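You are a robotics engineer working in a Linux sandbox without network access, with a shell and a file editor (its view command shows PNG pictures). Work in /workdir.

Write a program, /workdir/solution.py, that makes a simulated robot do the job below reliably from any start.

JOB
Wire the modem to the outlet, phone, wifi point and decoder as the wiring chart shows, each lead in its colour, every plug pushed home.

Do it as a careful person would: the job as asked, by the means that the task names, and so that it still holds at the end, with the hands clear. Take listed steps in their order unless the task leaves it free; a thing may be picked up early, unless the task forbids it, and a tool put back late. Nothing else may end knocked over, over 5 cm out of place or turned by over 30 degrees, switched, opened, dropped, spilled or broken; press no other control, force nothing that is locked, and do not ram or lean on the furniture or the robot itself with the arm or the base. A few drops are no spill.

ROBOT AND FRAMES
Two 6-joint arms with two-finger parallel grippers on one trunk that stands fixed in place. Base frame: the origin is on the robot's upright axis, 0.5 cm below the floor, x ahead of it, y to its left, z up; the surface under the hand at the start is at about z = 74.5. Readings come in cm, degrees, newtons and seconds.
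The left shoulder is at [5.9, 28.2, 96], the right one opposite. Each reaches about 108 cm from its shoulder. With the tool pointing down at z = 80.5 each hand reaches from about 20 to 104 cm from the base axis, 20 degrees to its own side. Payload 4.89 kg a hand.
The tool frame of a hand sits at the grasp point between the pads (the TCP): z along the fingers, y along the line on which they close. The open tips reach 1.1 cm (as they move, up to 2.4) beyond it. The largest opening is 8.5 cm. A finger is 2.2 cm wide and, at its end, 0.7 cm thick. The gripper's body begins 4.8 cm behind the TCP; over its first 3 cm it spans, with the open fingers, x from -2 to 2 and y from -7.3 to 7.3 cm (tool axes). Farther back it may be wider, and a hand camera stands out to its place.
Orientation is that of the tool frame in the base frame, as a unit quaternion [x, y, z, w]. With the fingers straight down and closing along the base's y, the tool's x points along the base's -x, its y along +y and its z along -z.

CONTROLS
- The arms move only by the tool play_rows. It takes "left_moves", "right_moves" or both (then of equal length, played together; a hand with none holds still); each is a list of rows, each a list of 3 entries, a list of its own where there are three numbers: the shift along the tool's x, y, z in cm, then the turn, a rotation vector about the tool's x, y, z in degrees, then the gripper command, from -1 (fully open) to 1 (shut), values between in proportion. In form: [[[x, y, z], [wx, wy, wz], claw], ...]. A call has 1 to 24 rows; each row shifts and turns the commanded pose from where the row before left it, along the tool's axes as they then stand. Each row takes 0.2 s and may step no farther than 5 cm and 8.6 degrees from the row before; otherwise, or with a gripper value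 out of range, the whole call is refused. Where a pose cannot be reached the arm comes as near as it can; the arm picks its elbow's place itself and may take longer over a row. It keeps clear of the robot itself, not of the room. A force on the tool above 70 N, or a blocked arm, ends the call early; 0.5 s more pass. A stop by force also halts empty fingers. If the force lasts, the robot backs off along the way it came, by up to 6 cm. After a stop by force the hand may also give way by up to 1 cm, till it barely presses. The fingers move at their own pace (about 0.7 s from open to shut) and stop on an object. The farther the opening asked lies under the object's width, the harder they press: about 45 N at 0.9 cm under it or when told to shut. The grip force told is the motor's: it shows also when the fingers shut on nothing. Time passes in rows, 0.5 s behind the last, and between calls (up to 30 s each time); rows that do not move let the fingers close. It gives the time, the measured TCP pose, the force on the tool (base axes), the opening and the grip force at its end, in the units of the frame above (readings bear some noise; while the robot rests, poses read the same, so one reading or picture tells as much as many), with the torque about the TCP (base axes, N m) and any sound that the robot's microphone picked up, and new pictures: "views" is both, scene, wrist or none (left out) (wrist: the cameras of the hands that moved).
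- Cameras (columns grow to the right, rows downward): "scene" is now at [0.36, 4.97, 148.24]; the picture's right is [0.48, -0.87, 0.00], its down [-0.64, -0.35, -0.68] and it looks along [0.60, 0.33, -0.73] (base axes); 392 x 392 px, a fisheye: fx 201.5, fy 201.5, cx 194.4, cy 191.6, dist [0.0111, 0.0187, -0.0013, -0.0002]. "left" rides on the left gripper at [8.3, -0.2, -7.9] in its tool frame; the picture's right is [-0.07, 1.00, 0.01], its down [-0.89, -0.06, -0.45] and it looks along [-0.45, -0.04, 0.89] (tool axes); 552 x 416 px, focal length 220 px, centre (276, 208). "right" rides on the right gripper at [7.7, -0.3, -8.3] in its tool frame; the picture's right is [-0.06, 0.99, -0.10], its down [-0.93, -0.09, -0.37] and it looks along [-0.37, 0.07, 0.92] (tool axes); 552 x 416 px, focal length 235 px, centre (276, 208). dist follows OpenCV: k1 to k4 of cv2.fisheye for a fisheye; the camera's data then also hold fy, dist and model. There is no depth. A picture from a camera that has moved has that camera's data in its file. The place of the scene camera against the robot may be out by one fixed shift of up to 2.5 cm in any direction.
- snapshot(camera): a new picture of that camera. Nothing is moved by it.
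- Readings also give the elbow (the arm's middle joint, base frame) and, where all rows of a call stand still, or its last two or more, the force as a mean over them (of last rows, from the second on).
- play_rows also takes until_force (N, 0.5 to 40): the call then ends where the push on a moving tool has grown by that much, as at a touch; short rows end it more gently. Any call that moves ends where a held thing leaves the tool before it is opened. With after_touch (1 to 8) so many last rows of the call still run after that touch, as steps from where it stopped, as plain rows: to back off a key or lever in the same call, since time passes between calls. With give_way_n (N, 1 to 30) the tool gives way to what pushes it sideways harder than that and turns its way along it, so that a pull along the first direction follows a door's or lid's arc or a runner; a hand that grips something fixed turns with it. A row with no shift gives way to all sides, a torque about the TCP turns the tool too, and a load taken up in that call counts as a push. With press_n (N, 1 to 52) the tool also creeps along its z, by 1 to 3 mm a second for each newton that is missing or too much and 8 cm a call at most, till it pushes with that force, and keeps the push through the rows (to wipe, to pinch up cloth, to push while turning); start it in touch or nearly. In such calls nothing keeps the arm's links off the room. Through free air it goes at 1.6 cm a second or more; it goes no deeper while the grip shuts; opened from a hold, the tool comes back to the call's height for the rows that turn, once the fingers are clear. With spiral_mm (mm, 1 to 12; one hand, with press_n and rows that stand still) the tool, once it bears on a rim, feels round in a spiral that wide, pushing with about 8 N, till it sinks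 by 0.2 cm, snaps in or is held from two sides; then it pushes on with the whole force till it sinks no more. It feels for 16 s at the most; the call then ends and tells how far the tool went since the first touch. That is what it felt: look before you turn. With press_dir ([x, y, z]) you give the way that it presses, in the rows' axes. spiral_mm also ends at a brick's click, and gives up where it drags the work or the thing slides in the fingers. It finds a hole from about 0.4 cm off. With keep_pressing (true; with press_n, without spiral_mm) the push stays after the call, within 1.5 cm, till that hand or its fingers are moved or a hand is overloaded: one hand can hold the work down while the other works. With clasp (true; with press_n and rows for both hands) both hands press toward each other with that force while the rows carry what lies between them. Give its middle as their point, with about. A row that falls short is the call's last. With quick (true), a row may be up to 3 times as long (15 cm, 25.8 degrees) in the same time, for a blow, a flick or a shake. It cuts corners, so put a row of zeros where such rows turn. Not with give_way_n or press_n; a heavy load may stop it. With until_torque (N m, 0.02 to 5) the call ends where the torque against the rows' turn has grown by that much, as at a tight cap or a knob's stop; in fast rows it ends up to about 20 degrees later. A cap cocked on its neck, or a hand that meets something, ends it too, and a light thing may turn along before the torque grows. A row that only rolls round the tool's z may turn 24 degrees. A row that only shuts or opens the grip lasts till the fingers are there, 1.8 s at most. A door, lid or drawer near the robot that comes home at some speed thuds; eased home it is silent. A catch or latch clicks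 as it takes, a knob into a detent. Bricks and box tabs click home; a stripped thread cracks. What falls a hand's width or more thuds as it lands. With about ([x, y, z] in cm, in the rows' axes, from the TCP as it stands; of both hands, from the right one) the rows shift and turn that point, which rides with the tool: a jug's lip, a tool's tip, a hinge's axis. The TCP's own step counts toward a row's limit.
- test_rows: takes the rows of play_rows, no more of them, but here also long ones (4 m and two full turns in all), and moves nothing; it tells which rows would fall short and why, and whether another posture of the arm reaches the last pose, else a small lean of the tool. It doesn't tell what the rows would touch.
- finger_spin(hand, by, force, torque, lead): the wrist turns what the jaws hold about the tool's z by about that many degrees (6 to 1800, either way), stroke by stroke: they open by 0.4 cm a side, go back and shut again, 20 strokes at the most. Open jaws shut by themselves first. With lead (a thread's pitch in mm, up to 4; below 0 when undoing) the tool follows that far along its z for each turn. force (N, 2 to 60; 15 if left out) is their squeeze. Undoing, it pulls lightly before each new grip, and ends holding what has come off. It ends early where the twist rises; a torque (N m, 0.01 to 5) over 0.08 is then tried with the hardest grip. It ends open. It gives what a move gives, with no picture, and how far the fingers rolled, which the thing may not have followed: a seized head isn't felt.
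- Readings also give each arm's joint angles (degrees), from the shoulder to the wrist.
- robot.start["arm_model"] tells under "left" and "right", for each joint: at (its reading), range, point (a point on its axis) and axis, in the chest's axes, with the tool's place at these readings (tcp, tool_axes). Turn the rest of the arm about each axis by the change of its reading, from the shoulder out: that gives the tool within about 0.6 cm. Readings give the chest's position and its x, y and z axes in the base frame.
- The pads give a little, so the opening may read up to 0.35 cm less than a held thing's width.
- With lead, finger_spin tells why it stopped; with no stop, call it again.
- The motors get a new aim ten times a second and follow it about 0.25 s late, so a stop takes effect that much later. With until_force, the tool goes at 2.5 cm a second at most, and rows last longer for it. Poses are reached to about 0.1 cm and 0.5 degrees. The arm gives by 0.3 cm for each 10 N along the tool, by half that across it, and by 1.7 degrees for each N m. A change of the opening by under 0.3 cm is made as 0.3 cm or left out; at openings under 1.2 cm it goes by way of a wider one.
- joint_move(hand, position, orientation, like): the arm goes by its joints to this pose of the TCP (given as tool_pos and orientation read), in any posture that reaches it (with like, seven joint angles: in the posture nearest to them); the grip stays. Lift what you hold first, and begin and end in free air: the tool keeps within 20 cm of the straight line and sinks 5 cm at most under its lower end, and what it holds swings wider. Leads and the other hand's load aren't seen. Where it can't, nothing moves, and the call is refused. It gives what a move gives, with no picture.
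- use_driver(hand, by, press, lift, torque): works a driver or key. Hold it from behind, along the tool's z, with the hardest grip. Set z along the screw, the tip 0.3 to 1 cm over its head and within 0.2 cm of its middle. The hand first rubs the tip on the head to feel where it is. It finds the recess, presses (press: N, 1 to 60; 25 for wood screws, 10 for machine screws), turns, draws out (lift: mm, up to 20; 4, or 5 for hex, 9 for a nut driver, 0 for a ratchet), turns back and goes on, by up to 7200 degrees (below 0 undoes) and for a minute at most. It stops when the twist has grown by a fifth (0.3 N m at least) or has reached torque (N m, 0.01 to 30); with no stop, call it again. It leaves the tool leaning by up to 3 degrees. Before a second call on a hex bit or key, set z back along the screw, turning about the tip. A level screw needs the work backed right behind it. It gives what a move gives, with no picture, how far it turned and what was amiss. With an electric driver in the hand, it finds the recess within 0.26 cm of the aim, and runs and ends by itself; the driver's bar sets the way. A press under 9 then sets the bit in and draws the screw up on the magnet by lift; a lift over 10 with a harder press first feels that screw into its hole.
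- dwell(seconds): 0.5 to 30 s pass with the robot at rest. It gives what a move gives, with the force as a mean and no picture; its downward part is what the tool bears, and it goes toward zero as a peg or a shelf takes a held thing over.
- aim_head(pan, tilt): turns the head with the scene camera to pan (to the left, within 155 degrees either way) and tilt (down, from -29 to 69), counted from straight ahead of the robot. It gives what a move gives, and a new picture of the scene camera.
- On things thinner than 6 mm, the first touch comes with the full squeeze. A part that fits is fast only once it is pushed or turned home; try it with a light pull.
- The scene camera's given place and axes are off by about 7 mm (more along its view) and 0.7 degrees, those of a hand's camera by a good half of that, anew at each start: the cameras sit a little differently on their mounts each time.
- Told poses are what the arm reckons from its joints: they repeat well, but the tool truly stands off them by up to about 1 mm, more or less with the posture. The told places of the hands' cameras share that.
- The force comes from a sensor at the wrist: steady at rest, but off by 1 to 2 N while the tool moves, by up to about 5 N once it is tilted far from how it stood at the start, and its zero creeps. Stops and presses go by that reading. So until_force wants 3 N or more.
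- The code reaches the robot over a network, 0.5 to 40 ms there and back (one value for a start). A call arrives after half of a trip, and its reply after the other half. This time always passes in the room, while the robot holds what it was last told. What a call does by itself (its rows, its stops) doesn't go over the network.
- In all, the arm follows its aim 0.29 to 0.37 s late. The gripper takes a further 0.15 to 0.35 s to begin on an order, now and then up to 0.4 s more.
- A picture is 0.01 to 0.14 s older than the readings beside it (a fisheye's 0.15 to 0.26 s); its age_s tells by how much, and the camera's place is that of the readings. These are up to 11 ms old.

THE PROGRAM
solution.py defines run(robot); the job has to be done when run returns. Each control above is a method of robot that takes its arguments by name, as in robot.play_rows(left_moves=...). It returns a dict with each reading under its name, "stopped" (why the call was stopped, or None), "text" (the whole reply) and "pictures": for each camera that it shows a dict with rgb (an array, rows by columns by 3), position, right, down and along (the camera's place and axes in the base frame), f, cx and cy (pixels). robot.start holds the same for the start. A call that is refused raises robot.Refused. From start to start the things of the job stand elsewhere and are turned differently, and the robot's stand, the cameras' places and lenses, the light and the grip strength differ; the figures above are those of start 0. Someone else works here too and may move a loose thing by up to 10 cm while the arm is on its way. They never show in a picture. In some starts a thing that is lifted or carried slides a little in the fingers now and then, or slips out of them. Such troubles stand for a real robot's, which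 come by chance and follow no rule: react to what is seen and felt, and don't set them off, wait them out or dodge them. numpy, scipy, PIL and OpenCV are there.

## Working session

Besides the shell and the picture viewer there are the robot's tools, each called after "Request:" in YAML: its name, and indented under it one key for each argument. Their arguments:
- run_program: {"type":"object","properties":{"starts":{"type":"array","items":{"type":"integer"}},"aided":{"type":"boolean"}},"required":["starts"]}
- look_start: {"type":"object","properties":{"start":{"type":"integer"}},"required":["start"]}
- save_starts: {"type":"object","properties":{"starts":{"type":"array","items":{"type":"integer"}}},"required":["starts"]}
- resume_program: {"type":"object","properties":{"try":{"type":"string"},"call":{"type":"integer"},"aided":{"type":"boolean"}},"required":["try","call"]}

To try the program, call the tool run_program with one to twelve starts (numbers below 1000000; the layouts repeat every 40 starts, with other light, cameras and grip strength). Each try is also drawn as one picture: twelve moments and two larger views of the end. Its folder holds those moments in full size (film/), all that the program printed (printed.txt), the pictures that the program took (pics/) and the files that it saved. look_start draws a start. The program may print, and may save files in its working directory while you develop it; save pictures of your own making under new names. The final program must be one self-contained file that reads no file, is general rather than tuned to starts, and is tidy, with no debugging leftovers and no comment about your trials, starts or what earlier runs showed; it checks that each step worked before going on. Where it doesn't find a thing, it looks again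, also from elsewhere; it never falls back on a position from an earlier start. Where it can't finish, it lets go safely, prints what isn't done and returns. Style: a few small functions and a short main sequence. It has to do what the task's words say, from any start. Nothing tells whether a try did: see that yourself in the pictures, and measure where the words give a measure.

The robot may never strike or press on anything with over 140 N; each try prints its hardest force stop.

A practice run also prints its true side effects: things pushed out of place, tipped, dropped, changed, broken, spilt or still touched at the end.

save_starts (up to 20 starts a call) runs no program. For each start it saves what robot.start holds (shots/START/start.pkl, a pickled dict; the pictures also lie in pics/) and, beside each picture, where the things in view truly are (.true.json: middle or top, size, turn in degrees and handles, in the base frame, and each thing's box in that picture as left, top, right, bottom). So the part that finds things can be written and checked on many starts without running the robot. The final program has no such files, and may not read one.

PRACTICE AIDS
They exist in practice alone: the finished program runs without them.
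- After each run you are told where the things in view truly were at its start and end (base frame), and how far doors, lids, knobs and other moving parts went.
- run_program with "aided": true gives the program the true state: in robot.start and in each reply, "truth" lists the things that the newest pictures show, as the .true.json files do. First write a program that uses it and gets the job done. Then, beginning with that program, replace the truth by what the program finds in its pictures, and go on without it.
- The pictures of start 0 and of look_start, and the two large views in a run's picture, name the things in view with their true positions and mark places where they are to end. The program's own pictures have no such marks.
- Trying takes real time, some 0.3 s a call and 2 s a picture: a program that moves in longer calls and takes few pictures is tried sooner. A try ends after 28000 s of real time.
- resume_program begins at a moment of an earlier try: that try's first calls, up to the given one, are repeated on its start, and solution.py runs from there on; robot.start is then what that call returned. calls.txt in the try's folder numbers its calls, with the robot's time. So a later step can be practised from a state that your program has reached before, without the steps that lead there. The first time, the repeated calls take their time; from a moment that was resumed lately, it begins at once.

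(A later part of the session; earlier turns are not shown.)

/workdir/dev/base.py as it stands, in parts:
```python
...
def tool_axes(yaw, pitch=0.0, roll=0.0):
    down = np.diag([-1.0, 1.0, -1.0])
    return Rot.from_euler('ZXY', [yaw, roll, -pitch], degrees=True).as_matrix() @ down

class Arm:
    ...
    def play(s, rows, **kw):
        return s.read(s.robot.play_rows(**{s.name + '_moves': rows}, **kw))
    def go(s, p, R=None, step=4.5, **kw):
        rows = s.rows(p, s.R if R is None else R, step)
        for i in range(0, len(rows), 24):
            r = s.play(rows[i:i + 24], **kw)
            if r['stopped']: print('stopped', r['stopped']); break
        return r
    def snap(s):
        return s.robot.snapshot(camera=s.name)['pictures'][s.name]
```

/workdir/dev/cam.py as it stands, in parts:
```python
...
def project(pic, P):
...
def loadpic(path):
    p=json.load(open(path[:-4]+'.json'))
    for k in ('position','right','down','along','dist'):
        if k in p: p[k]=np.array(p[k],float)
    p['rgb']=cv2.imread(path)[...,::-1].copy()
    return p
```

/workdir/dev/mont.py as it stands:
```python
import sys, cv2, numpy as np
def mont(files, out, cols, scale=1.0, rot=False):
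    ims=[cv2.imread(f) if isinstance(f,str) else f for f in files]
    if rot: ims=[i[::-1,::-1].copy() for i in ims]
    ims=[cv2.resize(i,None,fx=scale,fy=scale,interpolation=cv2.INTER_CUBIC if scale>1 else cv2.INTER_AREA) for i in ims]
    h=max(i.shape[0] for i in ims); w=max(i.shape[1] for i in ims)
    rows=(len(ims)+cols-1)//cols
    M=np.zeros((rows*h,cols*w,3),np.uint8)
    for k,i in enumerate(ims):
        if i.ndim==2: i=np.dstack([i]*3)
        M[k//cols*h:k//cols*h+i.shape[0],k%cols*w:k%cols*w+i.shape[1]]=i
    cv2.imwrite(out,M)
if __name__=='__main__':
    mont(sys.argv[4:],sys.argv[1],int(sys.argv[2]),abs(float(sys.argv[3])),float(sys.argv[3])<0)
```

View /workdir/v/a.png

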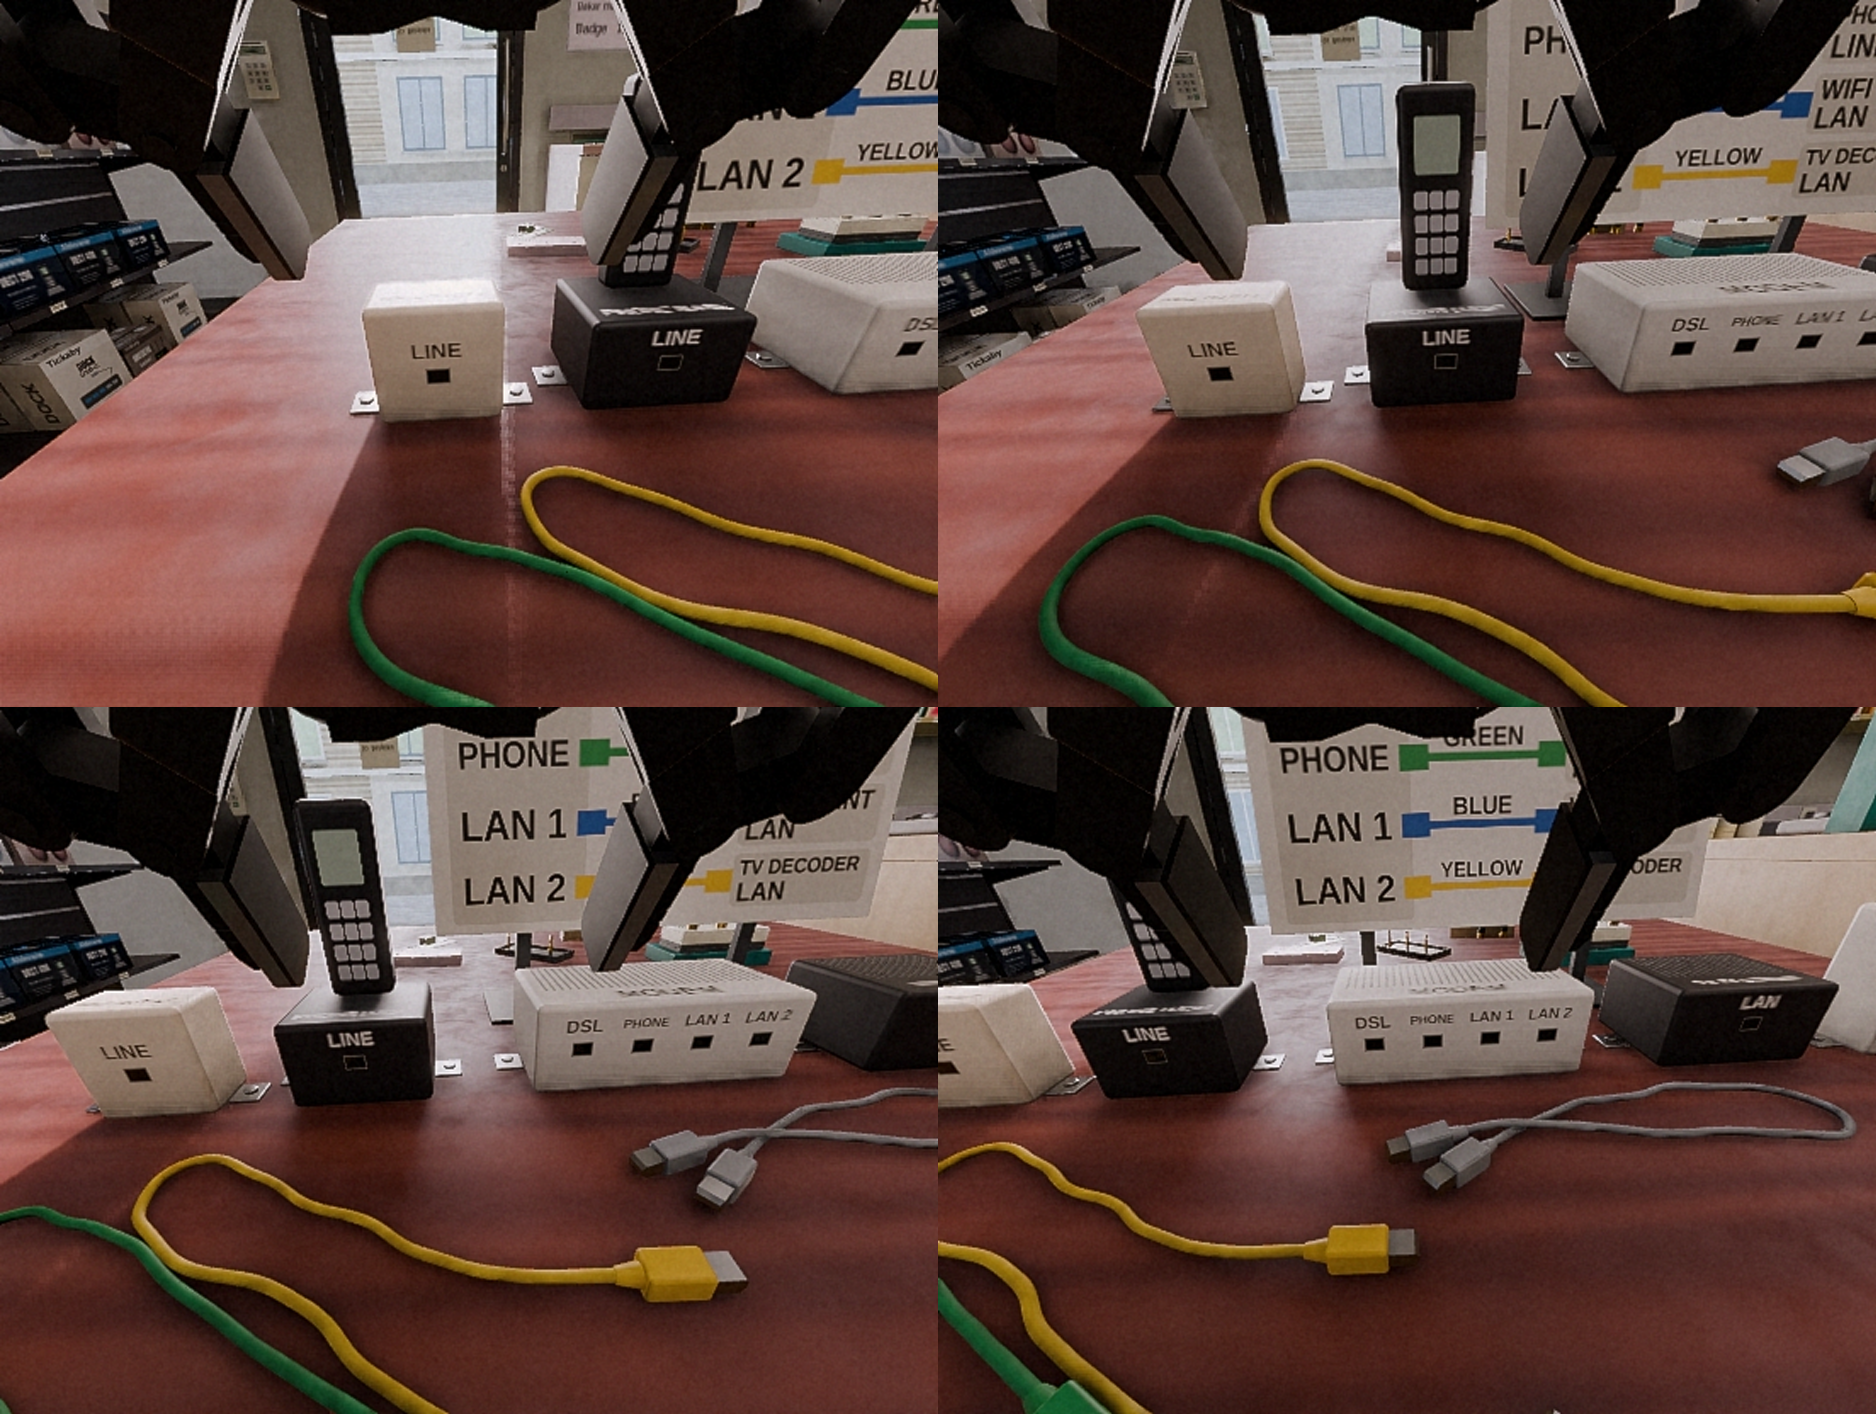

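View /workdir/v/b.png

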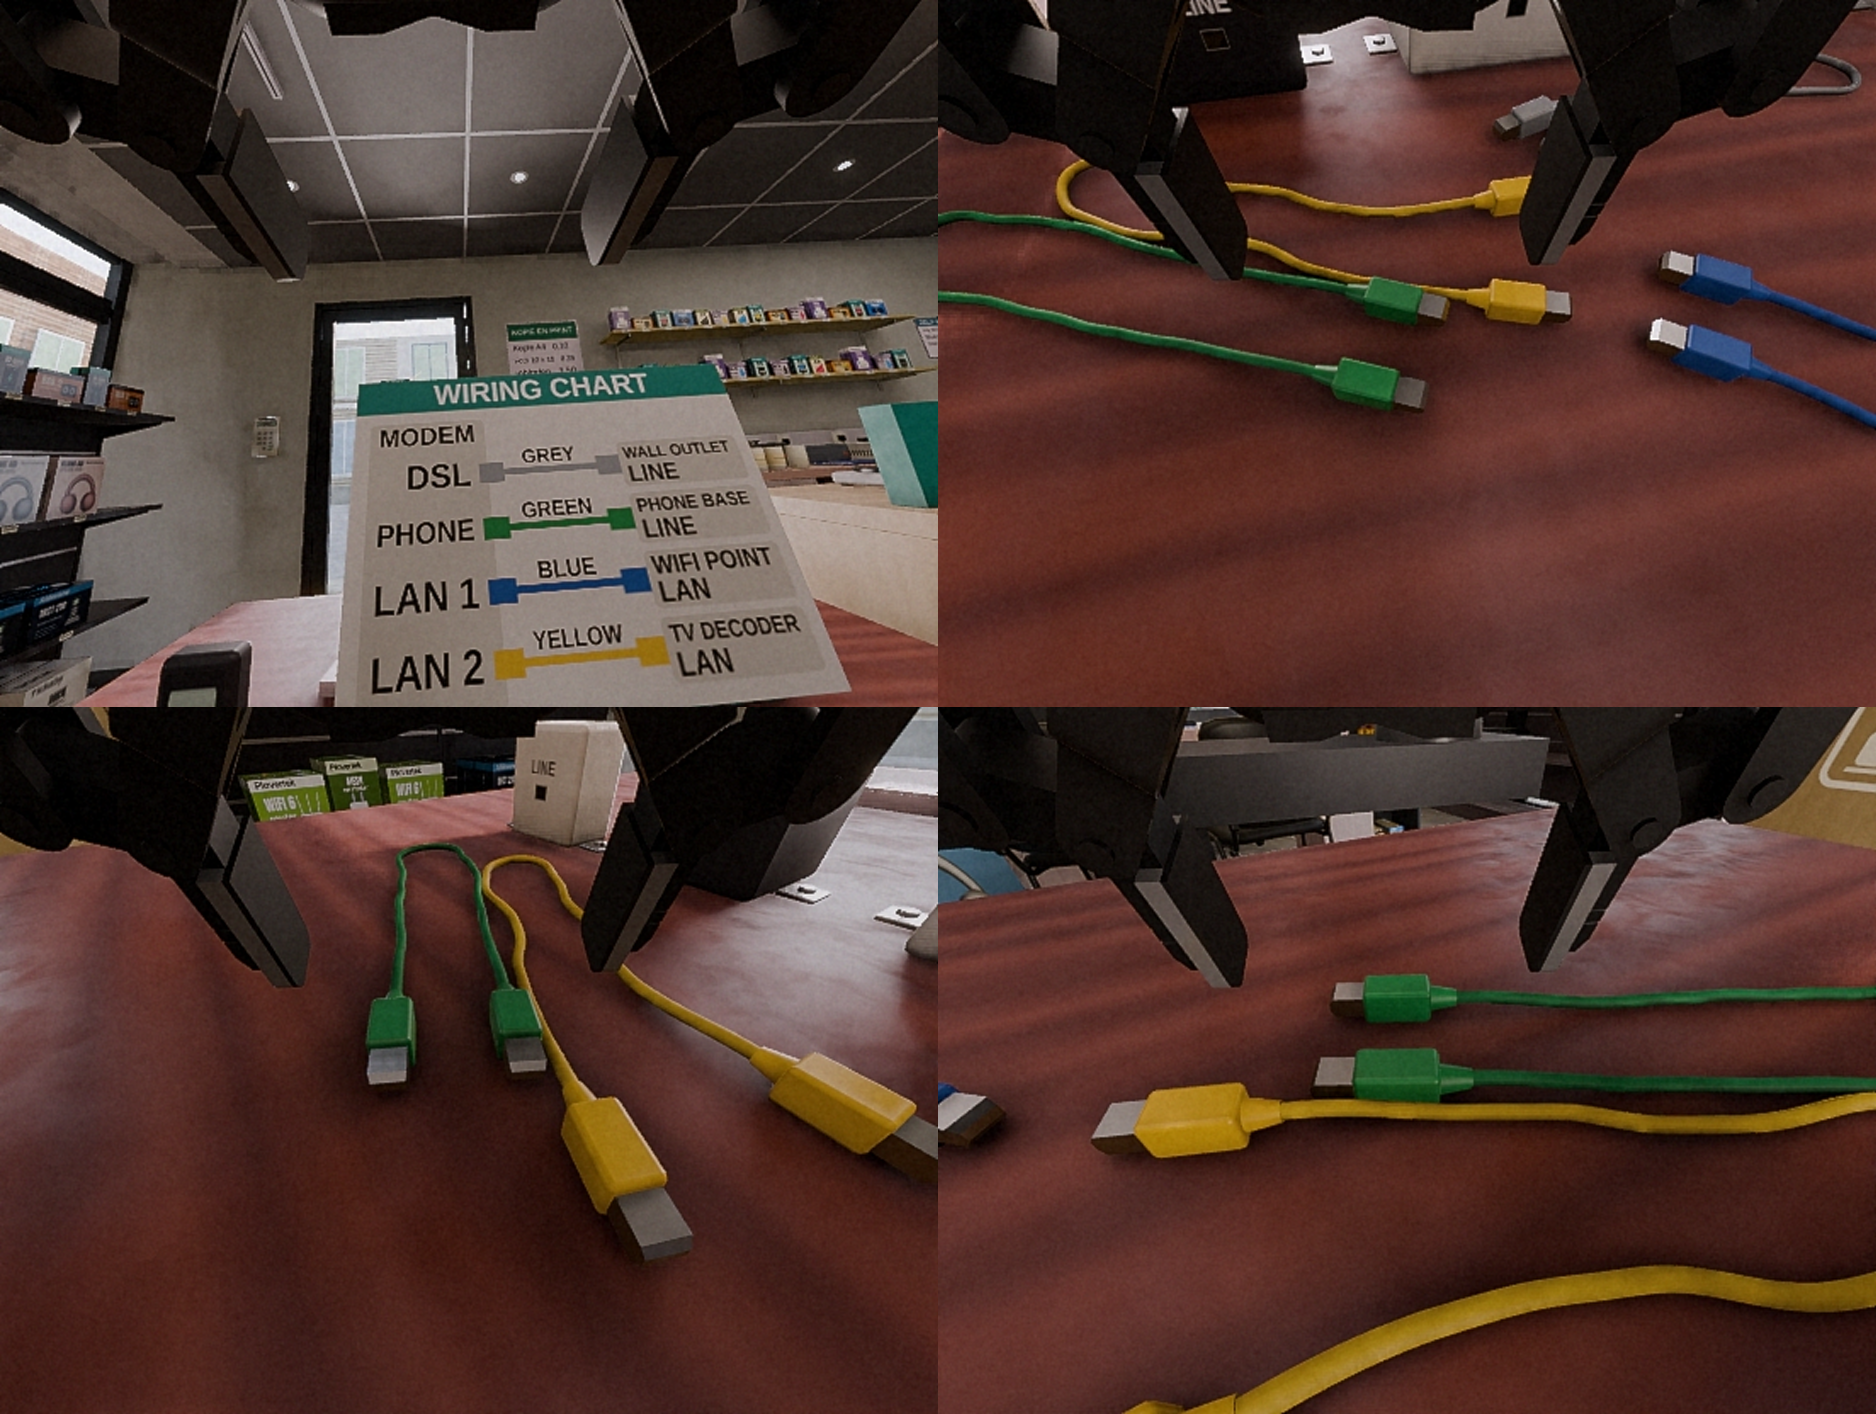

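View /workdir/v/c.png

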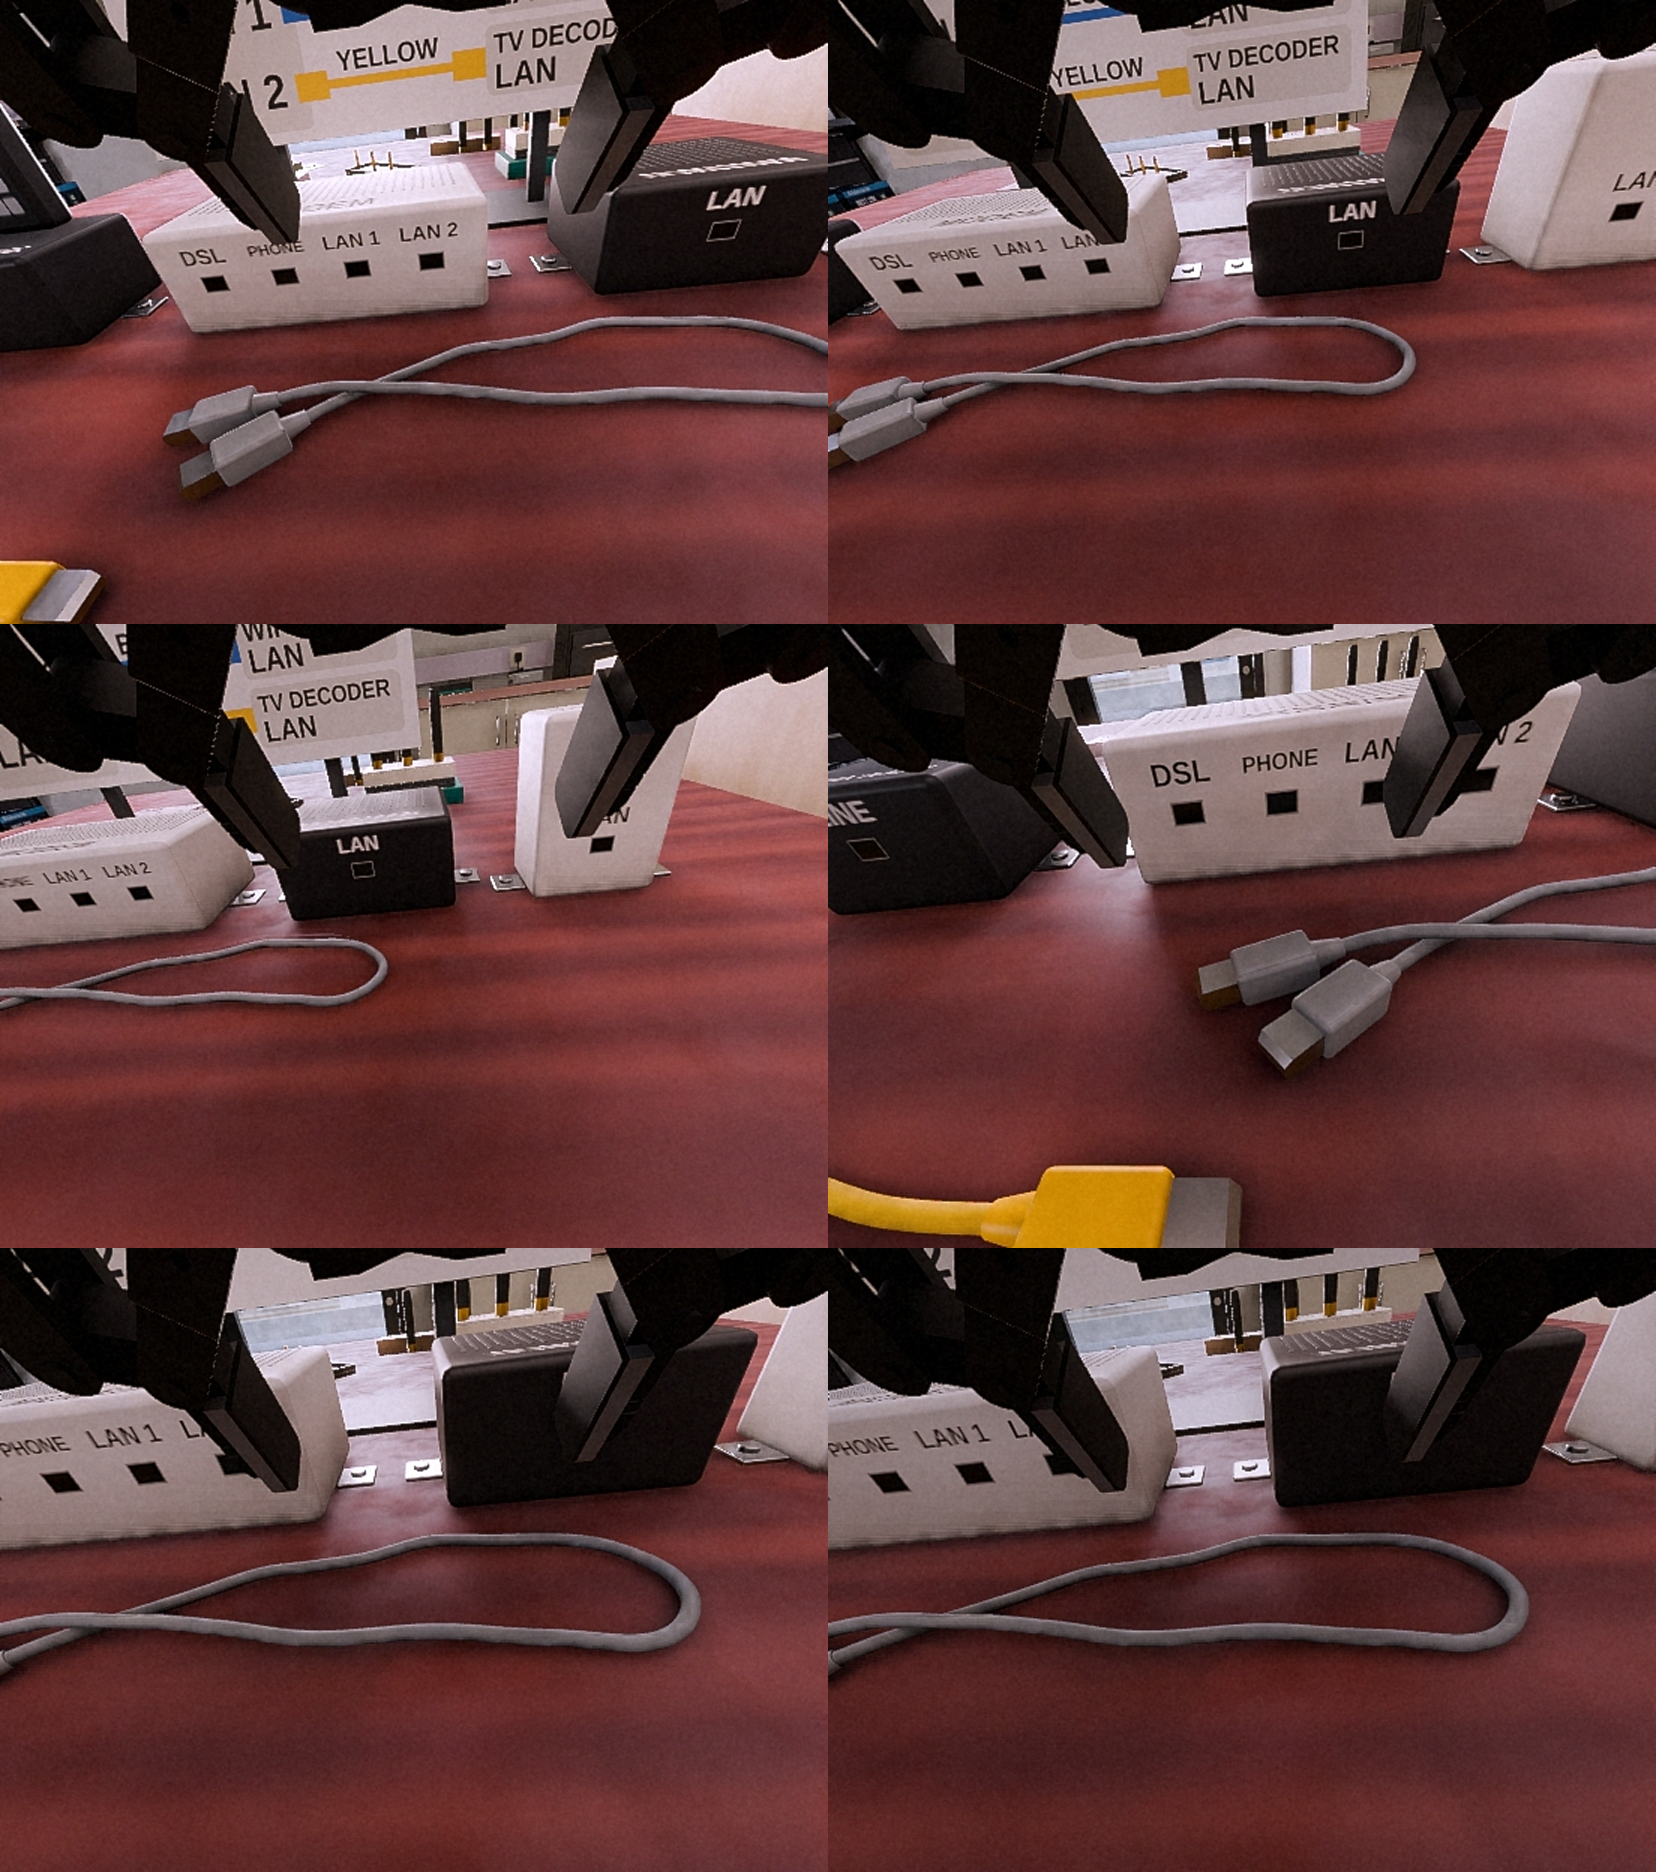

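```bash
cd /workdir/dev; cat > calib.py <<'E'
from cam import *
import glob, itertools, time
from scipy.optimize import least_squares
from scipy.spatial.transform import Rotation as Rot
def axes(p): return np.column_stack([p['right'],p['down'],p['along']])
def corrected(p,x):
    q=dict(p); R=axes(p); q['position']=p['position']+R@x[:3]
    R=R@Rot.from_rotvec(x[3:6],degrees=True).as_matrix()
    q['right'],q['down'],q['along']=R.T
    if len(x)>6:
        q['f']=p['f']*(1+x[6]/100); q['cx']=p['cx']+x[7]; q['cy']=p['cy']+x[8]; q['k']=x[9]/100
    else:
        q['cx']=p['cx']-.5; q['cy']=p['cy']-.5
    return q
def rays(p,uv):
    uv=np.asarray(uv,float)
    a=(uv[...,0]-p['cx'])/p['f']; b=(uv[...,1]-p['cy'])/p['f']
    s=1+p.get('k',0)*(a*a+b*b)
    d=np.stack([a*s,b*s,np.ones_like(a)],-1)@axes(p).T
    return d/np.linalg.norm(d,axis=-1,keepdims=True)
def epi(p,q,a,b):
    ra,rb=rays(p,a),rays(q,b); t=q['position']-p['position']; t/=np.linalg.norm(t)
    na,nb=np.cross(t,ra),np.cross(t,rb)
    return (na*rb).sum(1)/np.sqrt((na**2).sum(1)+(nb**2).sum(1))*p['f']
def calib(pics,n=6,verbose=True):
    sift=cv2.SIFT_create(contrastThreshold=0.02,enable_precise_upscale=True)
    F=[sift.detectAndCompute(cv2.cvtColor(p['rgb'],cv2.COLOR_RGB2GRAY),None) for p in pics]
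    M=[]
    for i,j in itertools.combinations(range(len(pics)),2):
        if np.linalg.norm(pics[i]['position']-pics[j]['position'])<2: continue
        m=[a for a,b in cv2.BFMatcher().knnMatch(F[i][1],F[j][1],k=2) if a.distance<.75*b.distance]
        if not m: continue
        a=np.array([F[i][0][k.queryIdx].pt for k in m]); b=np.array([F[j][0][k.trainIdx].pt for k in m])
        ok=(np.abs(epi(pics[i],pics[j],a,b))<8)&(np.linalg.norm(a-b,axis=1)>3)
        if ok.sum()>3: M.append((i,j,a[ok],b[ok]))
    if verbose: print([(i,j,len(a)) for i,j,a,b in M])
    sig=np.array([.4]*6+[2,2,2,2])[:n]
    def res(x):
        c=[corrected(p,x) for p in pics]
        return np.concatenate([epi(c[i],c[j],a,b) for i,j,a,b in M]+[x/sig*.3])
    x=np.zeros(n)
    for fs in (2,.4):
        r=least_squares(res,x,loss='cauchy',f_scale=fs); x=r.x
    if verbose: print(np.median(np.abs(res(x*0))),np.median(np.abs(r.fun)),x.round(3), (np.sqrt(np.diag(np.linalg.inv(r.jac.T@r.jac)))*.3).round(3))
    return x
def tri(ps,uvs):
    A=np.zeros((3,3)); b=np.zeros(3)
    for p,uv in zip(ps,uvs):
        d=rays(p,uv); M=np.eye(3)-np.outer(d,d); A+=M; b+=M@p['position']
    X=np.linalg.solve(A,b)
    return X,[np.round(project(p,X)-uv,1) for p,uv in zip(ps,uvs)]
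if __name__=='__main__':
    np.set_printoptions(suppress=True,precision=2,linewidth=150)
    C={}
    for h in ('left','right'):
        pics=[loadpic(f) for f in sorted(glob.glob(f'../runs/003_start0/pics/*{h}.png'))]
        calib(pics,10); x=calib(pics); C[h]=[corrected(p,x) for p in pics]
    def uv(x,y,s,ox=0,oy=0): return np.array([551-((x-ox+.5)/s-.5),415-((y-oy+.5)/s-.5)])
    L=C['left']; R=C['right']
    print('outlet',tri(L[1:4],[uv(438.5,376,1.7),uv(1220,373.5,1.7,938),uv(138,1075,1.7,0,707)]))
    print('phone',tri(L[1:5],[uv(670,362,1.7),uv(1445.5,361,1.7,938),uv(356,1062,1.7,0,707),uv(1155,1056,1.7,938,707)]))
    for a,b in (((1683,348),(582.5,1049)),((1746,344),(642,1045)),((1808,341),(701,1042))):
        print('modem',tri(L[2:4],[uv(*a,1.7,938),uv(*b,1.7,0,707)]))
    for a,b in (((214.5,283.5),(908,286)),((285,276),(969,279)),((357,268.5),(1032,272.5)),((432,260.5),(1097,265.5))):
        print('modemR',tri(R[1:3],[uv(*a,1.5),uv(*b,1.5,828)]))
    print('dec',tri(R[1:4],[uv(724,229.5,1.5),uv(1350,240,1.5,828),uv(363,869,1.5,0,624)]))
    print('wifi',tri(R[2:4],[uv(1626,211,1.5,828),uv(601.5,844,1.5,0,624)]))
    pickle.dump(C,open('C0.pkl','wb'))
E
python3 calib.py
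```

```text
[(0, 1, 17), (0, 2, 17), (0, 3, 13), (0, 4, 11), (0, 5, 11), (0, 6, 6), (0, 7, 5), (1, 2, 76), (1, 3, 52), (1, 4, 37), (1, 5, 20), (2, 3, 92), (2, 4, 45), (2, 5, 18), (2, 6, 9), (3, 4, 116), (3, 5, 50), (3, 6, 8), (3, 7, 5), (4, 5, 53), (4, 6, 12), (5, 7, 4), (6, 7, 4), (7, 8, 4)]
0.2704744567874617 0.1602924540092137 [ 0.29  0.28  0.29  0.55  0.08 -0.11 -0.48 -0.1  -1.12  0.04] [0.03 0.1  0.05 0.09 0.06 0.01 0.15 0.28 0.51 0.12]
[(0, 1, 17), (0, 2, 17), (0, 3, 13), (0, 4, 11), (0, 5, 11), (0, 6, 6), (0, 7, 5), (1, 2, 76), (1, 3, 52), (1, 4, 37), (1, 5, 20), (2, 3, 92), (2, 4, 45), (2, 5, 18), (2, 6, 9), (3, 4, 116), (3, 5, 50), (3, 6, 8), (3, 7, 5), (4, 5, 53), (4, 6, 12), (5, 7, 4), (6, 7, 4), (7, 8, 4)]
0.2740264346493345 0.16827184459662867 [ 0.27  0.41  0.13  0.41  0.02 -0.1 ] [0.03 0.06 0.02 0.05 0.04 0.01]
[(0, 1, 7), (0, 2, 4), (0, 3, 7), (0, 4, 6), (1, 2, 60), (1, 3, 31), (1, 4, 18), (1, 5, 32), (1, 6, 10), (1, 7, 8), (2, 3, 74), (2, 4, 31), (2, 5, 8), (2, 6, 9), (2, 7, 8), (3, 4, 71), (3, 5, 9), (3, 6, 25), (3, 7, 33), (4, 5, 10), (4, 6, 12), (4, 7, 19), (5, 6, 14), (5, 7, 11)]
0.7268665366673553 3.7163829853349157e-06 [  -0.   -0.    0.   -0.   -0.   -0. -100.   -0.   -0.    0.] [0.4  0.4  0.4  0.4  0.4  0.4  0.03 2.   2.   2.  ]
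[(0, 1, 7), (0, 2, 4), (0, 3, 7), (0, 4, 6), (1, 2, 60), (1, 3, 31), (1, 4, 18), (1, 5, 32), (1, 6, 10), (1, 7, 8), (2, 3, 74), (2, 4, 31), (2, 5, 8), (2, 6, 9), (2, 7, 8), (3, 4, 71), (3, 5, 9), (3, 6, 25), (3, 7, 33), (4, 5, 10), (4, 6, 12), (4, 7, 19), (5, 6, 14), (5, 7, 11)]
0.7257891381316817 0.6454403194841277 [-4.26  2.26 -0.6  -0.59 -0.23 -0.3 ] [0.87 0.3  0.16 0.13 0.06 0.04]
outlet (array([79.31, 42.39, 78.05]), [array([-0. , -0.1]), array([ 0.1, -0.1]), array([-0. ,  0.1])])
phone (array([81.79, 28.57, 78.07]), [array([-0.3, -0.2]), array([0.2, 0.1]), array([0.3, 0.1]), array([-0.4, -0. ])])
modem (array([84.37, 13.51, 78.12]), [array([-0. , -0.1]), array([-0.,  0.])])
modem (array([85.03,  9.48, 78.19]), [array([-0. , -0.1]), array([-0.,  0.])])
modem (array([85.75,  5.42, 78.17]), [array([-0. , -0.1]), array([-0. ,  0.1])])
modemR (array([86.18, 19.17, 79.71]), [array([0. , 0.6]), array([-0.1, -0.6])])
modemR (array([86.78, 14.88, 79.83]), [array([0. , 0.5]), array([-0.1, -0.4])])
modemR (array([87.47, 10.75, 79.87]), [array([0. , 0.2]), array([-0. , -0.1])])
modemR (array([88.11,  6.58, 79.94]), [array([ 0. , -0.2]), array([0. , 0.2])])
dec (array([91.08, -8.49, 79.86]), [array([ 1.6, -2.1]), array([-1.7,  1.7]), array([0.8, 0.2])])
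wifi (array([ 93.76, -23.33,  79.76]), [array([-0.1,  0.8]), array([ 0. , -0.7])])
```

```bash
cd /workdir; cat dev/base.py > solution.py; cat >> solution.py <<'E'
np.set_printoptions(suppress=True,precision=2,linewidth=150)
def claw(w): return 1-2*w/8.5
def show(A,tag):
    extra=[l for l in A.r['text'].split('\n') if not l.startswith(('left','right','chest','head','t:'))]
    print(tag,A.r['t'],A.p,Rot.from_matrix(A.R@np.diag([-1,1,-1])).as_euler('ZXY',degrees=True),'F',A.F,'T',A.T,'op',A.opening,A.r[A.name+'_gripper_force'],A.r['stopped'],extra)
def still(A,n=1,**kw): return A.play([[[0,0,0],[0,0,0],A.claw]]*n,**kw)
def run(robot):
    L, R = Arm(robot,'left'), Arm(robot,'right')
    for k in range(3):
        still(L); show(L,'still')
    for k in range(4):
        L.play([[[0.05,0,0],[0,0,0],-1]]); show(L,'tiny')
    yaw=252-360; a=np.array([np.cos(np.radians(yaw)),np.sin(np.radians(yaw)),0])
    c=np.array([60.1,19.9,75.2]); g=c-0.5*a
    Rg=tool_axes(yaw,15); H=np.array([0,0,1.95])
    L.claw=claw(3.0)
    L.go(g+[0,0,4]-Rg@H,Rg); show(L,'above'); L.snap()
    L.go(g+[0,0,-1]-Rg@H,Rg,step=.25,until_force=4); show(L,'touch')
    still(L,3); show(L,'still')
    L.go(L.p+[0,0,.3],Rg); show(L,'up'); L.snap()
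    L.claw=1; still(L); show(L,'shut'); L.snap()
    tip=L.R.T@(c+2.4*a-L.p); print('tip',tip)
    L.go(L.p+[0,0,6],Rg); show(L,'lift'); L.snap()
    S=np.array([81.79, 28.57, 78.07]); n=np.array([np.cos(np.radians(10)),np.sin(np.radians(10)),0])
    Ri=tool_axes(10,15)
    L.go(S-4*n+[0,0,2]-Ri@tip,Ri); show(L,'front'); L.snap()
    L.go(S-1*n-Ri@tip,Ri); show(L,'near'); L.snap()
    R.go([78,8,84],tool_axes(80,40)); R.snap()
    L.go(S+1.5*n-Ri@tip,Ri,step=.15,until_force=5); show(L,'touch'); print('depth',(L.p+L.R@tip-S)@n); L.snap(); R.snap()
    still(L,4,press_n=25,spiral_mm=4,press_dir=(L.R.T@n).tolist()); show(L,'spiral'); print('depth',(L.p+L.R@tip-S)@n,L.p+L.R@tip-S); L.snap(); R.snap()
    print({k:v for k,v in L.r.items() if k not in ('pictures','truth','text')})
    still(L,3); show(L,'still')
    L.claw=claw(2.6); still(L); show(L,'open')
    L.go(L.p+[0,0,4]-n,Ri); show(L,'up'); L.snap(); R.snap()
    L.go([68,25,100],tool_axes(10,0)); L.snap()
E
```

```text
(no output)
```

Request:
run_program:
  starts: [0]
  aided: true

```text
start 0: the program ran to its end; ended at 39 s after 36 calls; force stops 0; side effects: none; picture: runs/004_start0/film.png
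truly, at the start (base frame, cm): grey lead middle [82.0, -4.8, 75.0]; grey plug middle [77.8, 9.4, 75.3], turned 22.0 degrees; grey plug middle [76.4, 7.3, 75.2], turned 46.0 degrees; green lead middle [66.6, 33.1, 74.9]; green plug middle [60.1, 19.9, 75.2], turned 162.0 degrees; green plug middle [64.3, 18.6, 75.2], turned 161.0 degrees; blue lead middle [55.5, -8.5, 74.9]; blue plug middle [60.8, 5.1, 75.2], turned -28.0 degrees; blue plug middle [64.8, 3.1, 75.2], turned -26.0 degrees; yellow lead middle [70.5, 26.3, 74.9]; yellow plug middle [63.9, 12.9, 75.2], turned 168.0 degrees; yellow plug middle [71.0, 11.6, 75.2], turned -173.0 degrees
truly, at the end (base frame, cm): grey lead middle [82.0, -4.8, 75.0]; grey plug middle [77.8, 9.4, 75.3], turned 22.0 degrees; grey plug middle [76.4, 7.3, 75.2], turned 46.0 degrees; green lead middle [67.2, 32.5, 75.6]; green plug middle [80.8, 28.4, 78.2], turned -80.0 degrees; green plug middle [64.3, 18.6, 75.2], turned 161.0 degrees; blue lead middle [55.5, -8.5, 74.9]; blue plug middle [60.8, 5.1, 75.2], turned -28.0 degrees; blue plug middle [64.8, 3.1, 75.2], turned -26.0 degrees; yellow lead middle [70.5, 26.3, 74.9]; yellow plug middle [63.9, 12.9, 75.2], turned 168.0 degrees; yellow plug middle [71.0, 11.6, 75.2], turned -173.0 degrees
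5 stopped in row 12 (left hand): the force on the tool changed by as much as was asked; the commanded pose now lies on the row's line, as far along as the tool got ["stopped in row 12 (left hand): the force on the tool changed by as much as was asked; the commanded pose now lies on the row's line, as far along as the tool got"]
depth 0.44032056964179106
spiral 33.5 [79.82 28.18 80.33] [  9.97   0.44 -12.13] F [-2.8 -0.4  0.3] T [ 0.   -0.13 -0.01] op 1.48 44.4 stopped in row 4 (left hand): it sank and bears again, or is held from two sides; the commanded pose is now the measured one ['the left tool went since the first touch: [0.83, 0.11, 0.09]', 'heard: snap', 'stopped in row 4 (left hand): it sank and bears again, or is held from two sides; the commanded pose is now the measured one']
depth 1.3031500366065585 [ 1.29  0.2  -0.08]
{'stopped': 'stopped in row 4 (left hand): it sank and bears again, or is held from two sides; the commanded pose is now the measured one', 't': 33.5, 'left_tool_pos': [79.82, 28.18, 80.33], 'left_orientation': [-0.086, 0.991, 0.013, 0.105], 'left_wrist_force': [-2.8, -0.4, 0.3], 'left_mean force': [-9.0, -1.57, 0.04], 'left_wrist_torque': [0.0, -0.13, -0.01], 'left_opening': 1.48, 'left_gripper_force': 44.4, 'left_joint angles': [1.2, 43.3, 0.0, 86.3, 141.4, 92.7, 10.9], 'left_elbow': [35.08, 40.72, 126.9], 'right_tool_pos': [78.0, 8.01, 84.04], 'right_orientation': [-0.603, 0.72, 0.22, 0.263], 'right_wrist_force': [-0.1, -1.7, 0.1], 'right_mean force': [-0.52, -1.96, -0.02], 'right_wrist_torque': [0.18, -0.04, 0.02], 'right_opening': 8.53, 'right_gripper_force': 0.0, 'right_joint angles': [16.6, 54.1, 0.0, 69.9, 144.7, 54.9, -56.6], 'right_elbow': [38.78, -31.49, 120.88], "left joints allow a turn about the tool's z of": [180.0, -160.0], 'the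 left tool went since the first touch': [0.83, 0.11, 0.09], 'chest position': [0.0, -0.0, 96.0], 'chest axes': [[1.0, -0.0001, 0.0001], [0.0001, 1.0, 0.0], [-0.0001, 0.0, 1.0]], 'head pan, tilt': [29.0, 46.8], 'heard': 'snap', 'stopped in row 4 (left hand)': 'it sank and bears again, or is held from two sides; the commanded pose is now the measured one'}
still 34.9 [79.82 28.19 80.33] [ 10.07   0.31 -12.24] F [-1.  -0.6 -0.7] T [ 0.02 -0.15 -0.01] op 1.48 44.8 None []
open 36.2 [79.82 28.19 80.33] [ 10.07   0.31 -12.24] F [-0.8  0.1  0. ] T [-0.04 -0.13  0.  ] op 2.56 0.0 None []
up 37.1 [78.82 28.03 84.26] [ 10.03  -0.29 -15.08] F [-0.5 -0.1  0.2] T [ 0.   -0.05  0.01] op 2.56 0.1 None []
```

```bash
cd /workdir; cut -c1-260 runs/004_start0/printed.txt; ls runs/004_start0/pics/*.png | tail -n +4; python3 dev/mont.py v/a.png 3 -1.1 $(ls runs/004_start0/pics/*.png | tail -n +4)
```

```text
still 1.6 [ 55.36  28.08 108.53] [-0.23 -0.    0.11] F [-0.1 -0.2  0. ] T [ 0.03 -0.03  0.  ] op 8.53 0.1 None []
still 2.5 [ 55.36  28.08 108.53] [-0.23 -0.    0.11] F [-0.1  0.2  0. ] T [-0.02 -0.02  0.  ] op 8.53 0.0 None []
still 3.4 [ 55.36  28.08 108.53] [-0.23 -0.    0.11] F [ 0.  -0.2  0. ] T [0.02 0.01 0.  ] op 8.53 0.1 None []
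tiny 4.3 [ 55.36  28.07 108.53] [-0.23 -0.    0.11] F [-0.3  0.   0. ] T [ 0.   -0.04  0.  ] op 8.53 0.1 None []
tiny 5.2 [ 55.28  28.02 108.54] [-0.23 -0.    0.11] F [-0.1 -0.3  0.1] T [ 0.04 -0.01  0.01] op 8.53 0.0 None []
tiny 6.1 [ 55.23  28.12 108.54] [-0.23 -0.    0.11] F [-0.3 -0.1  0.2] T [ 0.01 -0.04  0.  ] op 8.53 0.0 None []
tiny 7.0 [ 55.16  28.05 108.54] [-0.23 -0.    0.11] F [-0.1 -0.5  0.1] T [ 0.06 -0.02  0.01] op 8.53 0.0 None []
above 10.6 [60.45 20.82 81.09] [-107.98   -0.07  -15.15] F [-0.1 -0.2 -0.1] T [ 0.01 -0.03  0.  ] op 3.04 0.2 None []
stopped stopped in row 19 (left hand): the force on the tool changed by as much as was asked; the commanded pose now lies on the row's line, as far along as the tool got
touch 14.9 [60.43 20.83 77.04] [-107.83   -0.18  -15.08] F [-0.7  0.4  0.5] T [-0.09 -0.06  0.  ] op 3.04 0.0 stopped in row 19 (left hand): the force on the tool changed by as much as was asked; the commanded pose now lies on the row's line, as far along as t
still 16.2 [60.43 20.83 77.04] [-107.83   -0.18  -15.08] F [-0.1  0.4 -0.4] T [-0.07  0.   -0.01] op 3.04 0.1 None []
up 17.1 [60.41 20.86 77.39] [-108.35    0.32  -14.69] F [-0.3  0.  -0.4] T [-0.04 -0.04 -0.02] op 3.04 0.0 None []
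shut 18.4 [60.42 20.86 77.39] [-108.35    0.32  -14.69] F [-0.3  0.2  0.1] T [-0.07 -0.05 -0.02] op 1.48 44.7 None []
tip [-2.75  0.    2.98]
lift 19.6 [60.43 20.86 83.36] [-107.82   -0.09  -15.15] F [ 0.1  0.1 -0.7] T [-0.06  0.   -0.03] op 1.48 45.2 None []
front 23.3 [74.48 27.28 82.31] [  9.85   0.07 -15.24] F [-0.4 -0.1  0.2] T [-0.01 -0.07  0.  ] op 1.48 44.7 None []
near 24.2 [77.4  27.84 80.15] [ 10.4   -0.07 -14.76] F [-0.2  0.3 -0.5] T [-0.06 -0.07 -0.02] op 1.48 44.3 None []
stopped stopped in row 12 (left hand): the force on the tool changed by as much as was asked; the commanded pose now lies on the row's line, as far along as the tool got
touch 30.1 [78.86 28.06 80.24] [  9.82  -0.11 -14.75] F [ 0.2 -0.1 -1.4] T [-0.06 -0.02 -0.04] op 1.48 44.5 stopped in row 12 (left hand): the force on the tool changed by as much as was asked; the commanded pose now lies on the row's line, as far along as the
depth 0.44032056964179106
spiral 33.5 [79.82 28.18 80.33] [  9.97   0.44 -12.13] F [-2.8 -0.4  0.3] T [ 0.   -0.13 -0.01] op 1.48 44.4 stopped in row 4 (left hand): it sank and bears again, or is held from two sides; the commanded pose is now the measured one ['the left tool went since
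depth 1.3031500366065585 [ 1.29  0.2  -0.08]
{'stopped': 'stopped in row 4 (left hand): it sank and bears again, or is held from two sides; the commanded pose is now the measured one', 't': 33.5, 'left_tool_pos': [79.82, 28.18, 80.33], 'left_orientation': [-0.086, 0.991, 0.013, 0.105], 'left_wrist_force'
still 34.9 [79.82 28.19 80.33] [ 10.07   0.31 -12.24] F [-1.  -0.6 -0.7] T [ 0.02 -0.15 -0.01] op 1.48 44.8 None []
open 36.2 [79.82 28.19 80.33] [ 10.07   0.31 -12.24] F [-0.8  0.1  0. ] T [-0.04 -0.13  0.  ] op 2.56 0.0 None []
up 37.1 [78.82 28.03 84.26] [ 10.03  -0.29 -15.08] F [-0.5 -0.1  0.2] T [ 0.   -0.05  0.01] op 2.56 0.1 None []
runs/004_start0/pics/011_left.png
runs/004_start0/pics/016_left.png
runs/004_start0/pics/018_left.png
runs/004_start0/pics/020_left.png
runs/004_start0/pics/023_left.png
runs/004_start0/pics/025_left.png
runs/004_start0/pics/027_right.png
runs/004_start0/pics/030_left.png
runs/004_start0/pics/031_right.png
runs/004_start0/pics/033_left.png
runs/004_start0/pics/034_right.png
runs/004_start0/pics/039_left.png
runs/004_start0/pics/040_right.png
runs/004_start0/pics/042_left.png
```

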